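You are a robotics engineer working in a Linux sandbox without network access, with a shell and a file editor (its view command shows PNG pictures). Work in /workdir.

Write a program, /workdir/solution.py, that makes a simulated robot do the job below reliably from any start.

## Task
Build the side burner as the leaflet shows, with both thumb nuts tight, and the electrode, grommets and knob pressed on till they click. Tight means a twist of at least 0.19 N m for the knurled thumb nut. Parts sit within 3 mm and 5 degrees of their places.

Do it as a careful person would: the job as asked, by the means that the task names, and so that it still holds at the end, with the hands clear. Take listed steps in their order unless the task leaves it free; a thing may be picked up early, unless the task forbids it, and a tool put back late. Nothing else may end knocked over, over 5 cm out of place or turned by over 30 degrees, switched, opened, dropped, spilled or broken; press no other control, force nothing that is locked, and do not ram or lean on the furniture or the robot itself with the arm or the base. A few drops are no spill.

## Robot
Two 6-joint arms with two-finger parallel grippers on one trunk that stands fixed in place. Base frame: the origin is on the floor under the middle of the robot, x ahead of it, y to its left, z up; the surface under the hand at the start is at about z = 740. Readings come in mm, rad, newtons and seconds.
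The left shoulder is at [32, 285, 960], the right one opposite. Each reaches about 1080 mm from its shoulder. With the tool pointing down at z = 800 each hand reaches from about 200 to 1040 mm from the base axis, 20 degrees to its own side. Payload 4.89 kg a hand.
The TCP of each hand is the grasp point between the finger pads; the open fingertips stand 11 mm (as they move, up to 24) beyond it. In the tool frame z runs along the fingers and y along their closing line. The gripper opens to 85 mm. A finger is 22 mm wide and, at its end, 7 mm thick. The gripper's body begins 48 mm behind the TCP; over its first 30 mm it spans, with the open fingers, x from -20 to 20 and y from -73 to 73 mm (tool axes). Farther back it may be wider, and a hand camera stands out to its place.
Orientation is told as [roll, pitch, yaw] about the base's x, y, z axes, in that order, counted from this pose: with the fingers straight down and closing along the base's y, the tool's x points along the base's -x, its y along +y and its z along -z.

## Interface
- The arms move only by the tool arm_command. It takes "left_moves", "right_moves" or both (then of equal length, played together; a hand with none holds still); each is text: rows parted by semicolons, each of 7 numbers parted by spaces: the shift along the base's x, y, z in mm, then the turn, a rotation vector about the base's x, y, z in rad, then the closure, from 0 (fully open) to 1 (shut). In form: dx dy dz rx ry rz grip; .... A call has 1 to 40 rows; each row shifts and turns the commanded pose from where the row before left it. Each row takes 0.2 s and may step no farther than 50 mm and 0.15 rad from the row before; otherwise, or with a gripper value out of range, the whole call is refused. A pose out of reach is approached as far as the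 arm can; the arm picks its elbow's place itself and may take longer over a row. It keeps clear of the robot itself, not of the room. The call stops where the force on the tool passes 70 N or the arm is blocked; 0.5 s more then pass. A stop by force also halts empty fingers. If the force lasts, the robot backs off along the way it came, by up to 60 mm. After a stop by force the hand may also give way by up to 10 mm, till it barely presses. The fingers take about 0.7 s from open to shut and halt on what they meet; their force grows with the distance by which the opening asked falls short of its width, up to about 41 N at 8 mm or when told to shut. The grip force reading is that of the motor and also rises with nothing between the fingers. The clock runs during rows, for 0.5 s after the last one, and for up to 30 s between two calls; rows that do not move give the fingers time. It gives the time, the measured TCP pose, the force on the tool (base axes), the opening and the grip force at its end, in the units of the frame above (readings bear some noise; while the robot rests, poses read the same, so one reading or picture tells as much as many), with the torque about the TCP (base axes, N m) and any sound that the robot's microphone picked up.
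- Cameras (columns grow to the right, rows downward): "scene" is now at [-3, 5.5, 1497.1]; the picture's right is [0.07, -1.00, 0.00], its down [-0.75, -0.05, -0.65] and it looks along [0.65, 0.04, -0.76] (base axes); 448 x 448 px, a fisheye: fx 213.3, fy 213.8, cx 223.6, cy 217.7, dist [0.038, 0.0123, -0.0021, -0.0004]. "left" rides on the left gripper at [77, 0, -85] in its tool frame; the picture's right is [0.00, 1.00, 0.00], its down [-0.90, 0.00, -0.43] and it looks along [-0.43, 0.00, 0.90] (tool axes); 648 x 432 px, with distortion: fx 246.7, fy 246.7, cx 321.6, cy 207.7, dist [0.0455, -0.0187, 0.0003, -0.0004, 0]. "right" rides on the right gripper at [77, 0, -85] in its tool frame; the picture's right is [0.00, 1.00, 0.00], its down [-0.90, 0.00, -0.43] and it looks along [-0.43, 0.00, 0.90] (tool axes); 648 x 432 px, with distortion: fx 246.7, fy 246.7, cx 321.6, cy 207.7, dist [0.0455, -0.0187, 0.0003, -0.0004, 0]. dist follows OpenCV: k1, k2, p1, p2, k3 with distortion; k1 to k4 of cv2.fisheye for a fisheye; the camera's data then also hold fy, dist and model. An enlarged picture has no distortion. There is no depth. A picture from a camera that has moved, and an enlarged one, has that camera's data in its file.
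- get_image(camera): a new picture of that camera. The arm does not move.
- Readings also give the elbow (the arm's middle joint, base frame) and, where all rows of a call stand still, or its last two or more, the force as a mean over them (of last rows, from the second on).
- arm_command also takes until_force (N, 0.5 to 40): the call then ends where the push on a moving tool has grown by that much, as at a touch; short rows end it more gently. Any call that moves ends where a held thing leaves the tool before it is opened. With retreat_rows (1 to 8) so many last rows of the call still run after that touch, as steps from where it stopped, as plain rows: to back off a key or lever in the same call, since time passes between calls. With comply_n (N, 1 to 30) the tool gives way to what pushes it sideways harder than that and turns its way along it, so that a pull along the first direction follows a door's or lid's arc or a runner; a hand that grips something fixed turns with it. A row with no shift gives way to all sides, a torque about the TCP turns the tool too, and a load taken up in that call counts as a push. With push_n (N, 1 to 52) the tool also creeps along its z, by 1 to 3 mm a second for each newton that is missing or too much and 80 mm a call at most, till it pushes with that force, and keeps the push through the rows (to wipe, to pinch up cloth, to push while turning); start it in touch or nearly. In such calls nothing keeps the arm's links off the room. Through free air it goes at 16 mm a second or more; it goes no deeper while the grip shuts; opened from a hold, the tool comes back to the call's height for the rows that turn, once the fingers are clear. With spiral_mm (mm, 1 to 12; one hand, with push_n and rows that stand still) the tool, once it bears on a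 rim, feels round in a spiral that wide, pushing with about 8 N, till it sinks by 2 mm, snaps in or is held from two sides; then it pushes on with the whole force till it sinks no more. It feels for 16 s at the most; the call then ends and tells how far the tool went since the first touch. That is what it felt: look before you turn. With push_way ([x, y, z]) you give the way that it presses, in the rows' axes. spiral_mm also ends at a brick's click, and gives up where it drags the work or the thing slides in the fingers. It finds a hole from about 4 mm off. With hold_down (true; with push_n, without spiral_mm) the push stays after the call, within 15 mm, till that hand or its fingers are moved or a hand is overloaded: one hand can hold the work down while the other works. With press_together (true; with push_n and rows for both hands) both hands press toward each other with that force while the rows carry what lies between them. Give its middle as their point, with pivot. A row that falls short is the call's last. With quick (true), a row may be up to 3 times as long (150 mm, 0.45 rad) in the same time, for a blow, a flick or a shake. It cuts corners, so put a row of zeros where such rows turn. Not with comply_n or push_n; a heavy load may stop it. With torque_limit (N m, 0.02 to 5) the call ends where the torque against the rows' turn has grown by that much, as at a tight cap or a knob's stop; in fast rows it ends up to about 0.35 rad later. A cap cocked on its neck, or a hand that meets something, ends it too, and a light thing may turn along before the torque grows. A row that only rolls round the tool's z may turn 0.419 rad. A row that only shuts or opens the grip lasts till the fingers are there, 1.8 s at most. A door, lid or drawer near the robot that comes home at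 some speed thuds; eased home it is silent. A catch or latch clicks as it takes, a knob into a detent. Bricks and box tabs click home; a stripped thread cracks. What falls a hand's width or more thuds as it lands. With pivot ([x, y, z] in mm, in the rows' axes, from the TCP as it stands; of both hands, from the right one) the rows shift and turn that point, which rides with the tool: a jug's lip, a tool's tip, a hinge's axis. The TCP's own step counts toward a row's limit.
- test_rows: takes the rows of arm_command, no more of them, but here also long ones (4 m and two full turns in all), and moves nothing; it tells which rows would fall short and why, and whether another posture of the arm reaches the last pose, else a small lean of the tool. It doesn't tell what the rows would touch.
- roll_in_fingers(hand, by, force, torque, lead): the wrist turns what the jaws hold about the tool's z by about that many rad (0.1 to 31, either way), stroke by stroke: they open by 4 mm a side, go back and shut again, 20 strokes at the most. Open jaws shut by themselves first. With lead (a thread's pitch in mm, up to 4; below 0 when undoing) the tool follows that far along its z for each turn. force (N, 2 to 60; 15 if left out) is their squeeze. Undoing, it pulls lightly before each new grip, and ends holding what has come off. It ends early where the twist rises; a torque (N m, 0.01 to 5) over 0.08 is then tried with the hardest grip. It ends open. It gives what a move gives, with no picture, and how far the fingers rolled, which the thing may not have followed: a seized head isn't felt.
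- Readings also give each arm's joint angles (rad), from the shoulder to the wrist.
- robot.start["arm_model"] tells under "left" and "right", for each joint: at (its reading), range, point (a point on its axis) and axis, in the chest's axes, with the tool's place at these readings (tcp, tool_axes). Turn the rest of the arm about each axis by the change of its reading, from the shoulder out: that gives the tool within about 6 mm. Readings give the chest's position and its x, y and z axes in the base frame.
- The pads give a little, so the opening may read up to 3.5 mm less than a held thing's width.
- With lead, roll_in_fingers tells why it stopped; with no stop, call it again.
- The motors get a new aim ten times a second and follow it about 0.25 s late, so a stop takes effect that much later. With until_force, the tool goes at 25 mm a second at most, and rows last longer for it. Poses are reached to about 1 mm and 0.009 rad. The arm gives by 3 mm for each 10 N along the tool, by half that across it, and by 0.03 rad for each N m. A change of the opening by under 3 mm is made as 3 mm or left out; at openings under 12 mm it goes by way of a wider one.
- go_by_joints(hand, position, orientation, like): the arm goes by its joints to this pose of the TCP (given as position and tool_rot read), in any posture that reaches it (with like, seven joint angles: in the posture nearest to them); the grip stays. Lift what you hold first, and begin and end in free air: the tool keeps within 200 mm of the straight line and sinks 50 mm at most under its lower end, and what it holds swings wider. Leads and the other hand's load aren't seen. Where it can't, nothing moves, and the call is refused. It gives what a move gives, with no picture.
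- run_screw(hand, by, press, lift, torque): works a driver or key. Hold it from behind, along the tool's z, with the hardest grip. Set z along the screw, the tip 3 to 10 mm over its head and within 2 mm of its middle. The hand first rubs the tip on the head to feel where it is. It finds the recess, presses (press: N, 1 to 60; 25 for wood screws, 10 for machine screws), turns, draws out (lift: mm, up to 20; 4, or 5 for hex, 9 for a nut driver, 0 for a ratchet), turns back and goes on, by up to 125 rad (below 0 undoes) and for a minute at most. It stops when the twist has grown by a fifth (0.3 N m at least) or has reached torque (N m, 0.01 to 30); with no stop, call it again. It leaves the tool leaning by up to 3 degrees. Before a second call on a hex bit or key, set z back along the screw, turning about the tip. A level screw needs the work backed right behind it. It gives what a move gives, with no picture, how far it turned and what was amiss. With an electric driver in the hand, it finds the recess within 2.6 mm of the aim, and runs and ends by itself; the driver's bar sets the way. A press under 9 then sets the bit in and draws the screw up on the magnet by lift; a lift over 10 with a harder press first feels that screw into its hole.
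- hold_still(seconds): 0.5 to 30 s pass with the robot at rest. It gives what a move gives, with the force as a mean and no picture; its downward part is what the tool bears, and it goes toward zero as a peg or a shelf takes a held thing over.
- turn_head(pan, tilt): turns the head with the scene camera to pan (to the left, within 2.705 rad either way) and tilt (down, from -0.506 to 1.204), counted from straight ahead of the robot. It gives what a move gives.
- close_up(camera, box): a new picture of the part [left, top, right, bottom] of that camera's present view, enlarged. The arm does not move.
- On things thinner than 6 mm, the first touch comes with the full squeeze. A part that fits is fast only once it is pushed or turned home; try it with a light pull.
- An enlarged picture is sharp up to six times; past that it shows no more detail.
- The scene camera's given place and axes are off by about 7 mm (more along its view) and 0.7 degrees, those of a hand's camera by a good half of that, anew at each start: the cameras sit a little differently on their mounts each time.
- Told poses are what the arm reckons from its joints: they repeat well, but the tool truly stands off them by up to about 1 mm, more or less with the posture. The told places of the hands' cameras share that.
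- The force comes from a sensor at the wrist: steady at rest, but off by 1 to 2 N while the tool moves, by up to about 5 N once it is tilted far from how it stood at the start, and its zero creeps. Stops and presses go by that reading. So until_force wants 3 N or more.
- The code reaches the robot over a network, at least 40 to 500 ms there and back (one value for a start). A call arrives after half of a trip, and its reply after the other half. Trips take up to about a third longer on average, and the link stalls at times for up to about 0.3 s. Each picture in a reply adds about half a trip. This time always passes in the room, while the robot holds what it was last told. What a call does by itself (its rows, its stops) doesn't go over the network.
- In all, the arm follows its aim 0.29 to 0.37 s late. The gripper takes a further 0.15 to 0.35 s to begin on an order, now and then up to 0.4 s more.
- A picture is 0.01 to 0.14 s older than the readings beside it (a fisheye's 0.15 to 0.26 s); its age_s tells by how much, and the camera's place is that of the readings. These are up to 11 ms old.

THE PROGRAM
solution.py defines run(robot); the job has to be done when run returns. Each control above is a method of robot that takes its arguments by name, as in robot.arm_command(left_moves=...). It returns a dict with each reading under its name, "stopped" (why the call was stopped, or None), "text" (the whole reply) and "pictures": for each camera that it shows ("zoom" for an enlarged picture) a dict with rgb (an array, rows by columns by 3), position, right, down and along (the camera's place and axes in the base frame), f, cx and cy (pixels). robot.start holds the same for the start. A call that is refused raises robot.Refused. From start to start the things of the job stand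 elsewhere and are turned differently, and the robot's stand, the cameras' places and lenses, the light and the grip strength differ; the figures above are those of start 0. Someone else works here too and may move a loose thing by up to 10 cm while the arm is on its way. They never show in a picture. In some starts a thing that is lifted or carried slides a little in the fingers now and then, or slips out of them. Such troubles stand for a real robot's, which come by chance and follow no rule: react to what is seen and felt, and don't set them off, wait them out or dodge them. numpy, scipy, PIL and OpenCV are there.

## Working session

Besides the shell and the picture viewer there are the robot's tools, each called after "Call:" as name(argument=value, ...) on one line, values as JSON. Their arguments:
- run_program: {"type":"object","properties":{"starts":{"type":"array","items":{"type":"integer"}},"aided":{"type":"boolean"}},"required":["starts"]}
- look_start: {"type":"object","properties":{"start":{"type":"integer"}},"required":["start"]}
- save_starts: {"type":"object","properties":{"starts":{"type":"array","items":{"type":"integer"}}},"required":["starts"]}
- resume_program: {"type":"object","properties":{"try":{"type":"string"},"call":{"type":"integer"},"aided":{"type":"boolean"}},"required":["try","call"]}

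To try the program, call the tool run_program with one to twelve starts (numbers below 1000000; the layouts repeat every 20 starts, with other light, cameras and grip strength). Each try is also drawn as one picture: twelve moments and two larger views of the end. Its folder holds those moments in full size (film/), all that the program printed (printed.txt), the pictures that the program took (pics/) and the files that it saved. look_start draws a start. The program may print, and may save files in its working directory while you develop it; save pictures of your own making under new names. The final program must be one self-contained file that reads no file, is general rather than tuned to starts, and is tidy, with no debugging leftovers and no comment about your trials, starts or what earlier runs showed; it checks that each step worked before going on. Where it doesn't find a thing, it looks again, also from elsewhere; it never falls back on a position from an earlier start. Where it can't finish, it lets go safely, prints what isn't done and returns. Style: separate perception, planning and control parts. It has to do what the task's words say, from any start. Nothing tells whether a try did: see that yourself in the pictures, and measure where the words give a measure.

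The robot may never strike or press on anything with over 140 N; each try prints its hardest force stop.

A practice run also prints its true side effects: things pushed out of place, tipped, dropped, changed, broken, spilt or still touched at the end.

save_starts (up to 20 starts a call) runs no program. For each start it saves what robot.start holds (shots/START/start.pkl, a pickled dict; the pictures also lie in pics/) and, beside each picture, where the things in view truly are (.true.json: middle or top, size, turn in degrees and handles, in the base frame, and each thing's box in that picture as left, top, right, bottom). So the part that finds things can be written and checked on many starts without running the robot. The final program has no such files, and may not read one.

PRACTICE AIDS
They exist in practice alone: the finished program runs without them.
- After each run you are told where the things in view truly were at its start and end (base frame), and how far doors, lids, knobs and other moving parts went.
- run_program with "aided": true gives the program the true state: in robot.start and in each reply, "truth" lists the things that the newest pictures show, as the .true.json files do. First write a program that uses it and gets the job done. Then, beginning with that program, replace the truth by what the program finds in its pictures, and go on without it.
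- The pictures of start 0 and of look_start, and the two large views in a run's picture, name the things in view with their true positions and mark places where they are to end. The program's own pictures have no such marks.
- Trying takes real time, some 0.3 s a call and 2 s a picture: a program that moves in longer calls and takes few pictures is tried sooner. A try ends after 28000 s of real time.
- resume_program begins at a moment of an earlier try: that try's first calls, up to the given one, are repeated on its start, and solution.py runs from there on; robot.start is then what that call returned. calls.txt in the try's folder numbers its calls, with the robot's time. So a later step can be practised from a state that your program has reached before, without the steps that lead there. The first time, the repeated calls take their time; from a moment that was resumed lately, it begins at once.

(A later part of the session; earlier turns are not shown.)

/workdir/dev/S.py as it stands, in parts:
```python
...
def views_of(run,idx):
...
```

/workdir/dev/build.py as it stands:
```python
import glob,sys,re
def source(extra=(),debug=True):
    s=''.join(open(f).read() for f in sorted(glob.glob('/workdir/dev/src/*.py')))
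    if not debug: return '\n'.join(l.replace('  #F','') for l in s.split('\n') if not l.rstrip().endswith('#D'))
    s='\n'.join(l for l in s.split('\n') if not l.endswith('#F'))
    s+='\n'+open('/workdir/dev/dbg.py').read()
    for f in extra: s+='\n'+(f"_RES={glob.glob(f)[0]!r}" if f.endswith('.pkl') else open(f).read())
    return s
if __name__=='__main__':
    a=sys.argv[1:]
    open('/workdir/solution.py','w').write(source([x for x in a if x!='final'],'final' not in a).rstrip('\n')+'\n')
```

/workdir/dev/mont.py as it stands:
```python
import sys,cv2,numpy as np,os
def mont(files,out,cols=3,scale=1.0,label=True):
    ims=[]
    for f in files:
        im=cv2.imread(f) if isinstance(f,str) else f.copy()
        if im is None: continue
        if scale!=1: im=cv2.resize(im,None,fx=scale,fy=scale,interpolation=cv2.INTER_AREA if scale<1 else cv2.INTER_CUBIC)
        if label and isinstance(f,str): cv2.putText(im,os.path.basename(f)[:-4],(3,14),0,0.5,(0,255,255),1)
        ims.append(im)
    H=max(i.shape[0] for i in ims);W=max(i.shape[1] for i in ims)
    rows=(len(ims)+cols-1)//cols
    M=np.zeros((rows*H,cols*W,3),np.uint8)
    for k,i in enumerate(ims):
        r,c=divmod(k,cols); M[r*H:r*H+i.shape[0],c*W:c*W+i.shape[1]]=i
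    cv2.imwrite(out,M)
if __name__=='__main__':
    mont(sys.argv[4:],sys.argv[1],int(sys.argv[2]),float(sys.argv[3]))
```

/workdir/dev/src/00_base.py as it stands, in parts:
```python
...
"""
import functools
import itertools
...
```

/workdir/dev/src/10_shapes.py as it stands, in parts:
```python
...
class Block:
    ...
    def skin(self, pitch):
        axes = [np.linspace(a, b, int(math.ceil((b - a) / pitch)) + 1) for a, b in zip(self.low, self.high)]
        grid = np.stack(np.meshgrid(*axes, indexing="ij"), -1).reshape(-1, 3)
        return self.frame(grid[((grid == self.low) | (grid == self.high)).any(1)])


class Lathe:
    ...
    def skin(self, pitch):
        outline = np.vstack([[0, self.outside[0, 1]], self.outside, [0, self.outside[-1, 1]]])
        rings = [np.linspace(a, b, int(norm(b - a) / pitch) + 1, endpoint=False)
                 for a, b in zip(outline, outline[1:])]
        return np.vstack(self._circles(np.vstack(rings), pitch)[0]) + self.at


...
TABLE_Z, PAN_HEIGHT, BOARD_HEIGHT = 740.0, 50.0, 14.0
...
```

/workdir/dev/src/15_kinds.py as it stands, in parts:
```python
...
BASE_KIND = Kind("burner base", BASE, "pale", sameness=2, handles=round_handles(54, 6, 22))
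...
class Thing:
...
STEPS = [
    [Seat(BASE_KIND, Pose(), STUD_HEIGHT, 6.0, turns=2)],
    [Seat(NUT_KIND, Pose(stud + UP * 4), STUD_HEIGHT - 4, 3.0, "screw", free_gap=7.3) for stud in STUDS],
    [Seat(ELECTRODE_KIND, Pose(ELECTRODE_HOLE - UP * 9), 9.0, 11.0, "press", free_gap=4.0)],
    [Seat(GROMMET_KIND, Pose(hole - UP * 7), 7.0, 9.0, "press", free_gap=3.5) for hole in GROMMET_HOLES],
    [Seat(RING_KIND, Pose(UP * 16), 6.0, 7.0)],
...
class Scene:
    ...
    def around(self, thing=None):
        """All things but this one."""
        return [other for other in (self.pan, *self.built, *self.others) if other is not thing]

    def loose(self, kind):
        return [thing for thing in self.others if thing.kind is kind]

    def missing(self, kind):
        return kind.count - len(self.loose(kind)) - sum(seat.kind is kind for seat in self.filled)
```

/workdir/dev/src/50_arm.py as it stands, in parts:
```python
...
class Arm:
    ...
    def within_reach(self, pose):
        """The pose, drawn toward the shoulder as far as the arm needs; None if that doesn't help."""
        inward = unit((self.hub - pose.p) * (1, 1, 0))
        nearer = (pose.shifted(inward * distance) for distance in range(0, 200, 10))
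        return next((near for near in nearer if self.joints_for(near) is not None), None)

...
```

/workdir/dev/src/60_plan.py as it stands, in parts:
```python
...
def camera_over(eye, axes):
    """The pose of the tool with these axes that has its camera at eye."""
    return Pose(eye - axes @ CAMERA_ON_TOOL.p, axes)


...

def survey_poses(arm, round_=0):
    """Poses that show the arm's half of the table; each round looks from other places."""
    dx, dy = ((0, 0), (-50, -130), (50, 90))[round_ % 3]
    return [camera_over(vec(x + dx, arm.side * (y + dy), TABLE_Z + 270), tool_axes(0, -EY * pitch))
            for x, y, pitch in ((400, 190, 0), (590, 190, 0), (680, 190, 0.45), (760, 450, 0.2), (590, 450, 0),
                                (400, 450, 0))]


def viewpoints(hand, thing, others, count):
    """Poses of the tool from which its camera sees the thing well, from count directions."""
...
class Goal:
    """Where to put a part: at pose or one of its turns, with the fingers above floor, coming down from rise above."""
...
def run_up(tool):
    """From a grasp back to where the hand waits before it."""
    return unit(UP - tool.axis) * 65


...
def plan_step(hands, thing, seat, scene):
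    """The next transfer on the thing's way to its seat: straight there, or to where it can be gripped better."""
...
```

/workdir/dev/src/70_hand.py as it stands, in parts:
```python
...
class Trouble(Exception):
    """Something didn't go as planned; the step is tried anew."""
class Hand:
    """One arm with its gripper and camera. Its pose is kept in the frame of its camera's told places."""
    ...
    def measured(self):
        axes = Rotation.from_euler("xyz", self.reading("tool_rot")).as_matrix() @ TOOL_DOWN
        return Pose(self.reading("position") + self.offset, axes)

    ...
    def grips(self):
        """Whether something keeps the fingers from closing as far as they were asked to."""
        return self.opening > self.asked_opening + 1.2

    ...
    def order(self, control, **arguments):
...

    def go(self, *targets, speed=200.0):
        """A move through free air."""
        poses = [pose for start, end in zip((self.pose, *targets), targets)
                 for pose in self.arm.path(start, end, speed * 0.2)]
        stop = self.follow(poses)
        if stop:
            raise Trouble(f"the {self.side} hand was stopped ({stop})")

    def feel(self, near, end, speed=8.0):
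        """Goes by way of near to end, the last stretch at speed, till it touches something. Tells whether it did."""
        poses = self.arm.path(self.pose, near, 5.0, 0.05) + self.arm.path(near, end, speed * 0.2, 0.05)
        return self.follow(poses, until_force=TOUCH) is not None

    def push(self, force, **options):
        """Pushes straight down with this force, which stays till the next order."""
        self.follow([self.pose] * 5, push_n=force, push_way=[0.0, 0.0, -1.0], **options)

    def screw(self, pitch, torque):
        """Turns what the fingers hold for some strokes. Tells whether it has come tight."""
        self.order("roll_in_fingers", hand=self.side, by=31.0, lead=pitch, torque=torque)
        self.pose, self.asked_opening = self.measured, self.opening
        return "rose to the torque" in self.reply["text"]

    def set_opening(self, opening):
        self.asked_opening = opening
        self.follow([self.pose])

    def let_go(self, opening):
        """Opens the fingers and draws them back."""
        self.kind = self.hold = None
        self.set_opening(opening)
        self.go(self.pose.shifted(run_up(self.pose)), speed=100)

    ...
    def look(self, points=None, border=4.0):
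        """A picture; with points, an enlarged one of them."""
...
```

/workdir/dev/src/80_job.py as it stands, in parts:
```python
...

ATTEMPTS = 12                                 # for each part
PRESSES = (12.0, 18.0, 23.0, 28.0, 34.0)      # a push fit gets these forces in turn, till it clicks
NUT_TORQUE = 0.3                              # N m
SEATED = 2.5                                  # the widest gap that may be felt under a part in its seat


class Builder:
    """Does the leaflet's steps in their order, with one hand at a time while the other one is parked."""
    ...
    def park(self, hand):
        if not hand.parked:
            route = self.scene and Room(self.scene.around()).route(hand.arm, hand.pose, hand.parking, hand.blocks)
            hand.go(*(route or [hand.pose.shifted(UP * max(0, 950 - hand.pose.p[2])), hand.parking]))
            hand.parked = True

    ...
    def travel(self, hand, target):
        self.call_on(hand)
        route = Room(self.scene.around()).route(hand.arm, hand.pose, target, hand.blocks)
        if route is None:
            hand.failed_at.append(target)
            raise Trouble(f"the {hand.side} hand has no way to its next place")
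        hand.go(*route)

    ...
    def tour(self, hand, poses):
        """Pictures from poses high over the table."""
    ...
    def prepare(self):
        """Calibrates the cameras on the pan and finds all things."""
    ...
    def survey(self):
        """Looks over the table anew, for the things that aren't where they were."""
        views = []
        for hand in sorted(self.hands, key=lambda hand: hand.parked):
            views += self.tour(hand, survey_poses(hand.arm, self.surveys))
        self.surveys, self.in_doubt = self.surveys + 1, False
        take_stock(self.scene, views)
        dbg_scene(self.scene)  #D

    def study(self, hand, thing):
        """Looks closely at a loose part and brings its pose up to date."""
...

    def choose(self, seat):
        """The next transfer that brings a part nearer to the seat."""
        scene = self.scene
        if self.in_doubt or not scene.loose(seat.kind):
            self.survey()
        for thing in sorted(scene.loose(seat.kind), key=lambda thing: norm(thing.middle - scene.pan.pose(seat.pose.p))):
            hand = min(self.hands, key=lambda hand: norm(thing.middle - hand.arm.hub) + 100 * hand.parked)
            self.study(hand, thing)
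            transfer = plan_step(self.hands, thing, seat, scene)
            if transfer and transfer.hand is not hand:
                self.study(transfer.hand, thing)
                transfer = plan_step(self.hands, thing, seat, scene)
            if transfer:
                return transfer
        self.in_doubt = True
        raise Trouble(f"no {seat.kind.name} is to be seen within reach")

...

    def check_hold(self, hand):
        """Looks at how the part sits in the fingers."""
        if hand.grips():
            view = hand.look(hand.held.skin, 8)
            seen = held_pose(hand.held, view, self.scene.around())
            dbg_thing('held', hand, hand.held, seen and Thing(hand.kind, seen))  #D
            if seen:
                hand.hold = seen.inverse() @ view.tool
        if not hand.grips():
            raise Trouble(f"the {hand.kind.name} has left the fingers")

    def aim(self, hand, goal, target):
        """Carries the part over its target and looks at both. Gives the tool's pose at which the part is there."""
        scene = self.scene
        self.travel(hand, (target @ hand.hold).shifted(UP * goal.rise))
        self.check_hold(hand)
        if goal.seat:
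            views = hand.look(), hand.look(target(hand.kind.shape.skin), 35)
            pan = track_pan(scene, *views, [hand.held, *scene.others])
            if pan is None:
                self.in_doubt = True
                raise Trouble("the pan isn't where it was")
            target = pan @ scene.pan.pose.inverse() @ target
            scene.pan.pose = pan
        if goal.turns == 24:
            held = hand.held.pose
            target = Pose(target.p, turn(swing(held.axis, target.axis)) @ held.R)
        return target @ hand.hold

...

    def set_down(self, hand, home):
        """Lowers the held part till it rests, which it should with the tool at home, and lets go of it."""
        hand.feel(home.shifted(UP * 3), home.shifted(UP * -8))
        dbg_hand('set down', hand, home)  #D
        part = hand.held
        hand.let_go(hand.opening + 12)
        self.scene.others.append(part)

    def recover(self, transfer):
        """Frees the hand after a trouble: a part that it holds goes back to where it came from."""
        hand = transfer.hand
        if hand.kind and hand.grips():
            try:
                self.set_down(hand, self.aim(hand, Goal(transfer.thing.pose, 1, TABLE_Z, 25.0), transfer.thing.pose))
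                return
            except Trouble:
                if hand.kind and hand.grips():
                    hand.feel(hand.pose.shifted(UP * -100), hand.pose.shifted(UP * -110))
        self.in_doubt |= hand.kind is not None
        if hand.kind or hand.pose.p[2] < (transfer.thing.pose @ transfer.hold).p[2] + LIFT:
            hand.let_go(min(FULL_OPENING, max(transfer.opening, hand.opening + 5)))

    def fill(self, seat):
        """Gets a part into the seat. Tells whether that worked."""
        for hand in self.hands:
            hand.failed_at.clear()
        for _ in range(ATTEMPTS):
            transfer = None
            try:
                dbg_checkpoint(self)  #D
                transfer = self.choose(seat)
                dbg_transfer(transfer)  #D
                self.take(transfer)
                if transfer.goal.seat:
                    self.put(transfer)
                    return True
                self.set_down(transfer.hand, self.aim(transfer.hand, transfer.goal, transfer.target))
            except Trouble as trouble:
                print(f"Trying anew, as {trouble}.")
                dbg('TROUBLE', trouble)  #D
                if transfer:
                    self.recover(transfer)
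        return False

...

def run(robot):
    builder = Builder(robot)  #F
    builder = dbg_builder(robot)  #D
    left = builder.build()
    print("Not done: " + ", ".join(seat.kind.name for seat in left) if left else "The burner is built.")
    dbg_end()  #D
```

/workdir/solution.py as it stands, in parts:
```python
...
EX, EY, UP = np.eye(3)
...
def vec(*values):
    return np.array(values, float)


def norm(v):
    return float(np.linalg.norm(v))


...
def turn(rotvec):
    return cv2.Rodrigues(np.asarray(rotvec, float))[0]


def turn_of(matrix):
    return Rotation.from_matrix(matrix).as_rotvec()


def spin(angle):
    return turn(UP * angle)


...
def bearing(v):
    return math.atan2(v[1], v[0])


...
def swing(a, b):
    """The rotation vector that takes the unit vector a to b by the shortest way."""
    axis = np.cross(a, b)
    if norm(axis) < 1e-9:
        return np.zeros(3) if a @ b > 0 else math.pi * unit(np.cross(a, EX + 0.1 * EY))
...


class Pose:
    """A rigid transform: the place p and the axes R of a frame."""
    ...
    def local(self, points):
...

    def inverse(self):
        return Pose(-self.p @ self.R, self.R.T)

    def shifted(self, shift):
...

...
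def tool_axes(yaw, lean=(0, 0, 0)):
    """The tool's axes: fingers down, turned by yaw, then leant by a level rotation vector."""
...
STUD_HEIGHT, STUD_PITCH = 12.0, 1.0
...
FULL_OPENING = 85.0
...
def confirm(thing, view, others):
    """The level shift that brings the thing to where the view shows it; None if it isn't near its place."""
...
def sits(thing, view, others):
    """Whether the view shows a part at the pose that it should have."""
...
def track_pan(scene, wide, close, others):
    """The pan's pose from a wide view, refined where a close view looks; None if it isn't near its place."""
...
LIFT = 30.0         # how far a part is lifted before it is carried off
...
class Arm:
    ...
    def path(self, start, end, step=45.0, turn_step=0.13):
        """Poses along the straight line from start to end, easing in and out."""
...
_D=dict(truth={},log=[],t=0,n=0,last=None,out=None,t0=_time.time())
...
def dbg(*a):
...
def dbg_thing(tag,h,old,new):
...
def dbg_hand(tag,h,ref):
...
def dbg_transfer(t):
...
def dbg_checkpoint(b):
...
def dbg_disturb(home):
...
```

```bash
cd /workdir/dev; python - <<'E'
from S import *
v=views_of('021_start108',[20])[0]
for t in v.truth: print({k:t[k] for k in t if k not in('box',)})
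E
cat t11.py; tail -3 /tmp/mem.txt; ps aux | grep -c python
```

```text
{'name': 'side burner pan', 'centre': [696.0, 98.0, 773.0], 'size': [281.0, 262.0, 67.0], 'yaw': -90.0, 'tilt': 0, 'foot_top_z': [740.0, 807.0]}
{'name': 'burner base', 'centre': [476.0, 146.0, 751.0], 'size': [148.0, 54.0, 22.0], 'yaw': -114.0, 'tilt': 0, 'foot_top_z': [740.0, 762.0]}
{'name': 'brass flame ring', 'centre': [517.0, 534.0, 749.0], 'size': [58.0, 58.0, 18.0], 'yaw': -109.0, 'tilt': 0, 'foot_top_z': [740.0, 758.0]}
{'name': 'burner cap', 'centre': [588.0, 387.0, 747.0], 'size': [58.0, 58.0, 15.0], 'yaw': -14.0, 'tilt': 0, 'foot_top_z': [740.0, 755.0]}
{'name': 'pan support', 'centre': [739.0, 380.0, 767.0], 'size': [151.0, 151.0, 55.0], 'yaw': -104.0, 'tilt': 0, 'foot_top_z': [740.0, 795.0]}
{'name': 'wind guard', 'centre': [762.0, -142.0, 767.0], 'size': [102.0, 102.0, 55.0], 'yaw': -93.0, 'tilt': 0, 'foot_top_z': [740.0, 795.0]}
{'name': 'wind guard', 'centre': [944.0, -335.0, 767.0], 'size': [102.0, 102.0, 55.0], 'yaw': -3.0, 'tilt': 0, 'foot_top_z': [740.0, 795.0]}
{'name': 'red grommet', 'centre': [700.0, -323.0, 749.0], 'size': [18.0, 18.0, 19.0], 'yaw': 75.0, 'tilt': 0, 'foot_top_z': [740.0, 759.0]}
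{'name': 'red grommet', 'centre': [535.0, -40.0, 749.0], 'size': [18.0, 18.0, 19.0], 'yaw': -26.0, 'tilt': 0, 'foot_top_z': [740.0, 759.0]}
{'name': 'red grommet', 'centre': [847.0, -325.0, 749.0], 'size': [18.0, 18.0, 19.0], 'yaw': -149.0, 'tilt': 0, 'foot_top_z': [740.0, 759.0]}
{'name': 'red grommet', 'centre': [523.0, -305.0, 749.0], 'size': [18.0, 18.0, 19.0], 'yaw': -63.0, 'tilt': 0, 'foot_top_z': [740.0, 759.0]}
{'name': 'white electrode', 'centre': [797.0, -219.0, 746.0], 'size': [12.0, 12.0, 40.0], 'yaw': 180.0, 'tilt': 90, 'foot_top_z': [740.0, 752.0]}
{'name': 'small black knob', 'centre': [515.0, -214.0, 753.0], 'size': [38.0, 38.0, 27.0], 'yaw': 157.0, 'tilt': 0, 'foot_top_z': [740.0, 767.0]}
{'name': 'knurled thumb nut', 'centre': [560.0, -358.0, 747.0], 'size': [25.0, 25.0, 15.0], 'yaw': 2.0, 'tilt': 0, 'foot_top_z': [740.0, 755.0]}
{'name': 'knurled thumb nut', 'centre': [737.0, -256.0, 747.0], 'size': [25.0, 25.0, 15.0], 'yaw': 130.0, 'tilt': 0, 'foot_top_z': [740.0, 755.0]}
{'name': 'small parts board', 'centre': [609.0, -211.0, 753.0], 'size': [250.0, 110.0, 26.0], 'yaw': -90.0, 'tilt': 0, 'foot_top_z': [740.0, 766.0]}
from t9 import *
class R_: pass
def hands(k):
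    r=R_(); r.start=pickle.load(open(f'/workdir/shots/{k}/start.pkl','rb')); return [Hand(r,s) for s in('left','right')]
def one(k):
    H=hands(k); sc=scene(k); V,W,T,pan=prep(k)
    S_=Scene(sc[0].pose); S_.others=sc[1:]; S_.table=TableMap(W,sc[:2]); out=f'L{k}'; t00=time.time()
    for step in STEPS:
        for seat in step:
            th=min(S_.loose(seat.kind),key=lambda t:norm(t.middle-pan(seat.pose.p)))
            if th.kind.tumbles:
                axes=spin(bearing(th.pose.axis))@turn(EY*th.pose.tilt); th.pose=Pose(th.middle-axes@th.kind.middle,axes)
            o=''
            for i in range(4):
                t0=time.time(); tr=plan_step(H,th,seat,S_)
                if tr is None: o+=' NONE'; break
                g=th.pose@tr.hold; p=tr.target@tr.hold
                rt=Room(S_.around(th)).route(tr.hand.arm,g.shifted(UP*30),p.shifted(UP*tr.goal.rise),hand_blocks(tr.width)+load_blocks(th.kind,tr.hold))
                if tr.cost>7.5 or not tr.goal.seat or rt is None or i: o+=f" {tr.hand.side[0]}{tr.cost:.0f}({lean_of(g.R):.1f},{lean_of(p.R):.1f}){'' if rt else 'NOROUTE'}"+('' if tr.goal.seat else f'->{tr.target.p[:2].round()}T{tr.target.tilt:.1f}')+(f' {time.time()-t0:.0f}s' if time.time()-t0>4 else '')
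                if tr.goal.seat: break
                th.pose=tr.target
            if o: out+=' |'+th.kind.name.split()[-1][:4]+o
            S_.others.remove(th); S_.filled.append(seat)
    return out+f'  total {time.time()-t00:.0f}s'
if __name__=='__main__':
    import multiprocessing as mp
    with mp.Pool(2) as p:
        for r in p.imap(one,[int(a) for a in sys.argv[1:]] or range(20)): print(r,flush=True)
319
311
312
2
```

```bash
cd /workdir/dev; cp -r src /workdir/dev/src_bak1; python - <<'E'
import re
def sub(f,a,b,cnt=1):
    s=open(f).read(); assert s.count(a)>=1,(f,a); open(f,'w').write(s.replace(a,b,cnt))
J='src/80_job.py'
s=open(J).read()
i=s.index('    def choose(self, seat):'); j=s.index('    def check_hold')
s=s[:i]+'''    def choose(self, step):
        """The next transfer that brings a part nearer to one of the step's free seats."""
        scene, kind = self.scene, step[0].kind
        if self.in_doubt or not scene.loose(kind):
            self.survey()
        pairs = [min(((norm(thing.pose.p - scene.pan.pose(seat.pose.p)), thing, seat) for seat in scene.free(step)),
                     key=lambda pair: pair[0]) for thing in scene.loose(kind)]
        for _, thing, seat in sorted(pairs, key=lambda pair: pair[0]):
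            hand = min(self.hands, key=lambda hand: norm(thing.middle - hand.arm.hub) + 100 * hand.parked)
            self.study(hand, thing)
            transfer = plan_step(self.hands, thing, seat, scene)
            if transfer and transfer.hand is not hand:
                self.study(transfer.hand, thing)
                transfer = plan_step(self.hands, thing, seat, scene)
            if transfer:
                return transfer
        self.in_doubt = True
        raise Trouble(f"no {kind.name} is to be seen within reach")

    def take(self, transfer):
        """Grips the part."""
        hand, thing = transfer.hand, transfer.thing
        back = run_up(thing.pose @ transfer.hold)
        hand.asked_opening = transfer.opening
        self.travel(hand, (thing.pose @ transfer.hold).shifted(back))
        shift = confirm(thing, hand.look(thing.skin), self.scene.around(thing))
        if shift is None:
            hand.failed_at.append(hand.pose)
            raise Trouble(f"the {thing.kind.name} has moved")
        thing.pose = thing.pose.shifted(shift)
        grasp = thing.pose @ transfer.hold
        if hand.feel(grasp.shifted(0.5 * back), grasp, 20.0):
            hand.failed_at.append(grasp)
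            raise Trouble(f"the fingers met something on their way to the {thing.kind.name}")
        hand.set_opening(max(0.0, transfer.width - thing.kind.squeeze))
        dbg_hand('gripped', hand, grasp)  #D
        if not hand.grips() or hand.opening > transfer.width + 4:
            hand.failed_at.append(grasp)
            raise Trouble(f"the fingers didn't get the {thing.kind.name}")
        self.scene.others.remove(thing)
        hand.kind, hand.hold, hand.snapped = thing.kind, transfer.hold, False

'''+s[j:]
i=s.index('    def aim(self'); j=s.index('    def set_down')
s=s[:i]+'''    def carry(self, hand, goal, target):
        """Carries the part over its target and looks at both. Gives the tool's pose at which the part is there."""
        scene = self.scene
        hand.go(hand.pose.shifted(UP * LIFT), speed=100)
        self.travel(hand, (target @ hand.hold).shifted(UP * goal.rise))
        self.check_hold(hand)
        if goal.seat:
            views = hand.look(), hand.look(target(hand.kind.shape.skin), 35)
            pan = track_pan(scene, *views, [hand.held, *scene.others])
            if pan is None:
                self.in_doubt = True
                raise Trouble("the pan isn't where it was")
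            target = pan @ scene.pan.pose.inverse() @ target
            scene.pan.pose = pan
        if goal.turns == 24:
            held = hand.held.pose
            target = Pose(target.p, turn(swing(held.axis, target.axis)) @ held.R)
        return target @ hand.hold

    def insert(self, hand, seat, home):
        """Lowers the held part till it has entered its seat. Tells whether it has."""
        def gap():
            return hand.measured.p[2] - home.p[2]

        home = dbg_disturb(home)  #D
        touched = hand.feel(home.shifted(UP * (seat.depth + 3)), home.shifted(UP * -5))
        dbg_hand('touched', hand, home)  #D
        if not touched or not hand.grips() or gap() > seat.depth + 4:
            return False
        if gap() > seat.free_gap:
            hand.push(10.0, spiral_mm=3.5)
            dbg_hand('spiral', hand, home)  #D
            hand.push(2.0)
            dbg_hand('eased', hand, home)  #D
        return gap() <= seat.free_gap

    def fix(self, hand, seat):
        """Screws or presses home a part that has entered its seat. Tells whether it is then as fast as it should be."""
        if seat.fixing == "screw":
            hand.kind = None
            return any(hand.screw(STUD_PITCH, NUT_TORQUE) for _ in range(5))
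        if seat.fixing == "press":
            for force in PRESSES:
                if not hand.snapped:
                    hand.push(force)
            hand.push(2.0)
            hand.snapped = hand.snapped or hand.tug()
            return hand.snapped
        return True

    def put(self, transfer):
        """Brings the held part into its seat."""
        hand, scene, seat = transfer.hand, self.scene, transfer.goal.seat
        in_pan = scene.pan.pose.inverse() @ transfer.target
        fixed = scene.has_entered(transfer.thing, seat) and self.fix(hand, seat)
        for _ in range(3):
            if hand.kind and not fixed:
                home = self.carry(hand, transfer.goal, scene.pan.pose @ in_pan)
                fixed = self.insert(hand, seat, home) and self.fix(hand, seat)
        if hand.kind and not fixed:
            hand.failed_at.append(hand.pose)
            raise Trouble(f"the {seat.kind.name} doesn't go in")
        hand.let_go(max(transfer.opening, hand.opening))
        part = Thing(seat.kind, scene.pan.pose @ in_pan)
        seen = sits(part, hand.look(part.skin, 10), scene.around())
        dbg_thing('built', hand, part, part)  #D
        if not fixed or not seen or (seat.fixing == "press" and not hand.snapped):
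            scene.others.append(part)
            raise Trouble(f"the {seat.kind.name} doesn't sit as it should")
        scene.filled.append(seat)

'''+s[j:]
i=s.index('    def fill(self'); j=s.index('def run(robot)')
s=s[:i]+'''    def advance(self, step):
        """Makes one transfer for the step."""
        transfer = None
        try:
            dbg_checkpoint(self)  #D
            transfer = self.choose(step)
            dbg_transfer(transfer)  #D
            self.take(transfer)
            if transfer.goal.seat:
                self.put(transfer)
            else:
                self.set_down(transfer.hand, self.carry(transfer.hand, transfer.goal, transfer.target))
        except Trouble as trouble:
            print(f"Trying anew, as {trouble}.")  #F
            dbg('TROUBLE', trouble)  #D
            if transfer:
                self.recover(transfer)

    def complete(self, step):
        """Fills the step's seats. Tells whether that worked."""
        for hand in self.hands:
            hand.failed_at.clear()
        for _ in range(SPARE_TRANSFERS + 2 * len(step)):
            if self.scene.free(step):
                self.advance(step)
        return not self.scene.free(step)

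    def build(self):
        """Gives the seats that are left without their part."""
        seats = [seat for step in STEPS for seat in step]
        try:
            self.prepare()
            all(map(self.complete, STEPS))
            for hand in self.hands:
                self.park(hand)
        except Trouble as trouble:
            print(f"Giving up, as {trouble}.")
        return self.scene.free(seats) if self.scene else seats


'''+s[j:]
s=s.replace("self.aim(hand, Goal(","self.carry(hand, Goal(")
s=s.replace("ATTEMPTS = 12                                 # for each part\n","SPARE_TRANSFERS = 14                          # for each step\n")
s=s.replace("SEATED = 2.5                                  # the widest gap that may be felt under a part in its seat\n","")
s=s.replace("""            views += self.tour(hand, survey_poses(hand.arm, self.surveys))
""","""            poses = pan_poses(hand.arm, self.scene.pan.pose, self.surveys) + survey_poses(hand.arm, self.surveys)
            views += self.tour(hand, poses)
""")
open(J,'w').write(s)
sub('src/60_plan.py','def survey_poses(','''def pan_poses(arm, pan, round_):
    """Poses that show the pan's top from the arm's side; each round looks from other places."""
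    yaw = bearing(pan.p - arm.hub) + (0, 0.5, -0.5)[round_ % 3]
    return [camera_over(pan(EY * -20) + spin(yaw) @ vec(-back, arm.side * side, 200), tool_axes(yaw))
            for back, side in ((110, 20), (-10, 70))]


def survey_poses(''')
sub('src/15_kinds.py','free_gap=7.3','free_gap=8.3')
sub('src/15_kinds.py','''    def missing(self''','''    def free(self, seats):
        return [seat for seat in seats if seat not in self.filled]

    def has_entered(self, thing, seat):
        """Whether the thing stands in the seat, and may be partly or wholly fixed there."""
        x, y, z = (self.pan.pose @ seat.pose).local(thing.pose.p)
        return seat.fixing != "rest" and math.hypot(x, y) < 2.5 and z < seat.free_gap and thing.pose.tilt < 0.15

    def missing(self''')
sub('src/70_hand.py','''    def go(self, *targets, speed=200.0):
        """A move through free air."""
        poses = [pose for start, end in zip((self.pose, *targets), targets)
                 for pose in self.arm.path(start, end, speed * 0.2)]''','''    def go(self, *targets, speed=None):
        """A move through free air; a gentler one with a part in the fingers."""
        step = 0.2 * (speed or (120.0 if self.kind else 200.0))
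        poses = [pose for start, end in zip((self.pose, *targets), targets) for pose in self.arm.path(start, end, step)]''')
sub('src/70_hand.py','''    def screw(self''','''    def tug(self):
        """Pulls lightly at what the fingers hold. Tells whether it is fast."""
        fast = self.feel(self.pose.shifted(UP), self.pose.shifted(UP * 6), 5.0)
        if fast:
            self.push(2.0)
        return fast

    def screw(self''')
E
cat > inj.py <<'E'

# ---- practice harness: lets parts fall out of the fingers during carries
_irng=None; _INJ=dict(due=None,p=0.8,done=set(),lost=None,alltruth={})
_note0=_note
def _note(r):
    _note0(r)
    if r.get('truth') is not None and r.get('pictures') and _INJ['lost'] is not None: _INJ['seen']+=r['truth']
_take0=Builder.take
def _take(self,tr):
    global _irng
    if _irng is None: _irng=np.random.default_rng(int(abs(self.scene.pan.pose.p[0])*1e4)%1000003)
    _take0(self,tr); _INJ['due']=None
    key=(tr.thing.kind.name,len(self.scene.filled))
    p=_INJ['p']*(0.6 if tr.thing.kind is BASE_KIND else 1)
    if key not in _INJ['done'] and not (tr.goal.seat and self.scene.has_entered(tr.thing,tr.goal.seat)):
        if tr.goal.seat or _irng.random()<0.4:
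            _INJ['done'].add(key)
            if _irng.random()<p: _INJ['due']=_D['t']+_irng.uniform(0.7,5.0); _INJ['b']=self
Builder.take=_take
_follow0=Hand.follow
def _follow(self,poses,**o):
    due=_INJ['due']
    if due is None or not self.kind or o: return _follow0(self,poses,**o)
    k=int((due-_D['t'])/0.2)
    if k>=len(poses)+2 or k>36: return _follow0(self,poses,**o)
    k=max(0,min(k,len(poses))-1); _INJ['due']=None
    poses=(list(poses)+[poses[-1]]*4)[:k+4]; rows=[]; c0=min(1,max(0,1-self.asked_opening/85)); op=min(85,self.opening+6); c1=1-op/85
    for i,pose in enumerate(poses):
        rows.append(' '.join(f'{x:.5f}' for x in (*(pose.p-self.pose.p),*turn_of(pose.R@self.pose.R.T),c0 if i<k else c1))); self.pose=pose
    kind=self.kind; self.order('arm_command',**{f'{self.side}_moves':';'.join(rows)}); self.pose=self.measured; self.asked_opening=op+2
    dbg('INJECT',kind.name,'at',self.held.middle); _INJ['lost']=(kind,self.held.middle); _INJ['seen']=[]
    raise Trouble('DROPPED')
Hand.follow=_follow
_survey0=Builder.survey
def _survey(self):
    v0=len(_D['log']); known=[t.middle for t in self.scene.around()]; _survey0(self)
    if _INJ['lost'] is None: return
    kind,at=_INJ['lost']; _INJ['lost']=None
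    c=[t for t in _INJ['seen'][::-1] if t['name'].endswith(kind.name.split()[-1]) and min(norm(m-t['centre']) for m in known)>6]
    if not c: return dbg('LOST',kind.name,'survey',v0,len(_D['log']),'not in truth')
    t=min(c,key=lambda t:norm(at-t['centre'])); v1=len(_D['log'])
    th=Thing(kind,Pose(vec(*t['centre'])-kind.middle)); hand=min(self.hands,key=lambda h:norm(th.middle-h.arm.hub)+100*h.parked)
    others=[o for o in self.scene.around() if not(o.kind is kind and norm(o.middle-th.middle)<25)]
    try:
        hand.asked_opening=FULL_OPENING
        for pose in viewpoints(hand,th,others,3): self.travel(hand,pose); hand.look(th.skin,16)
    except Trouble as e: dbg('harness',e)
    dbg('LOST',kind.name,'survey',v0,v1,len(_D['log']),'truth',t['centre'],t['tilt'],t['yaw'],t['foot_top_z'],'found',len(others)<len(self.scene.around()))
Builder.survey=_survey
def _complete(self,step):
    for hand in self.hands: hand.failed_at.clear()
    bad=0
    while self.scene.free(step) and bad<6:
        n,s=len(self.scene.filled),self.surveys; self.advance(step); bad=0 if len(self.scene.filled)>n else bad+1+0.5*(self.surveys-s)
    dbg('STEP',step[0].kind.name,'left',len(self.scene.free(step)))
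    return True
Builder.complete=_complete
E
python build.py inj.py; cd /workdir; python -c "import solution"; python -m pyflakes solution.py 2>/dev/null | head
```

```text
(no output)
```

```bash
cd /workdir/dev; python - <<'E'
def sub(f,a,b,cnt=1):
    s=open(f).read(); assert s.count(a)>=1,(f,a); open(f,'w').write(s.replace(a,b,cnt))
J='src/80_job.py'
s=open(J).read()
i=s.index('    def recover(self'); j=s.index('    def advance')
s=s[:i]+'''    def recover(self, transfer):
        """Frees the hand after a trouble: a part that it holds goes back to where it came from, or else straight down."""
        hand, origin = transfer.hand, transfer.thing.pose
        with contextlib.suppress(Trouble):
            if hand.kind and hand.grips():
                self.set_down(hand, self.carry(hand, Goal(origin, 1, TABLE_Z, 25.0), origin))
        self.in_doubt |= hand.kind is not None
        with contextlib.suppress(Trouble):
            if hand.kind and hand.grips():
                floor = hand.pose.shifted(UP * (TABLE_Z - 5 - hand.held.skin[:, 2].min()))
                hand.feel(floor.shifted(UP * 10), floor)
        with contextlib.suppress(Trouble):
            if hand.kind or hand.pose.p[2] < (origin @ transfer.hold).p[2] + LIFT:
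                hand.let_go(min(FULL_OPENING, max(transfer.opening, hand.opening + 5)))

'''+s[j:]
open(J,'w').write(s)
sub('src/00_base.py','import functools','import contextlib\nimport functools')
sub('src/70_hand.py','self.go(self.pose.shifted(run_up(self.pose)), speed=100)','back = self.pose.shifted(run_up(self.pose))\n        self.go(self.arm.within_reach(back) or back, speed=100)')
E
python build.py inj.py; cd /workdir; python -c "import solution"
```

```text
(no output)
```

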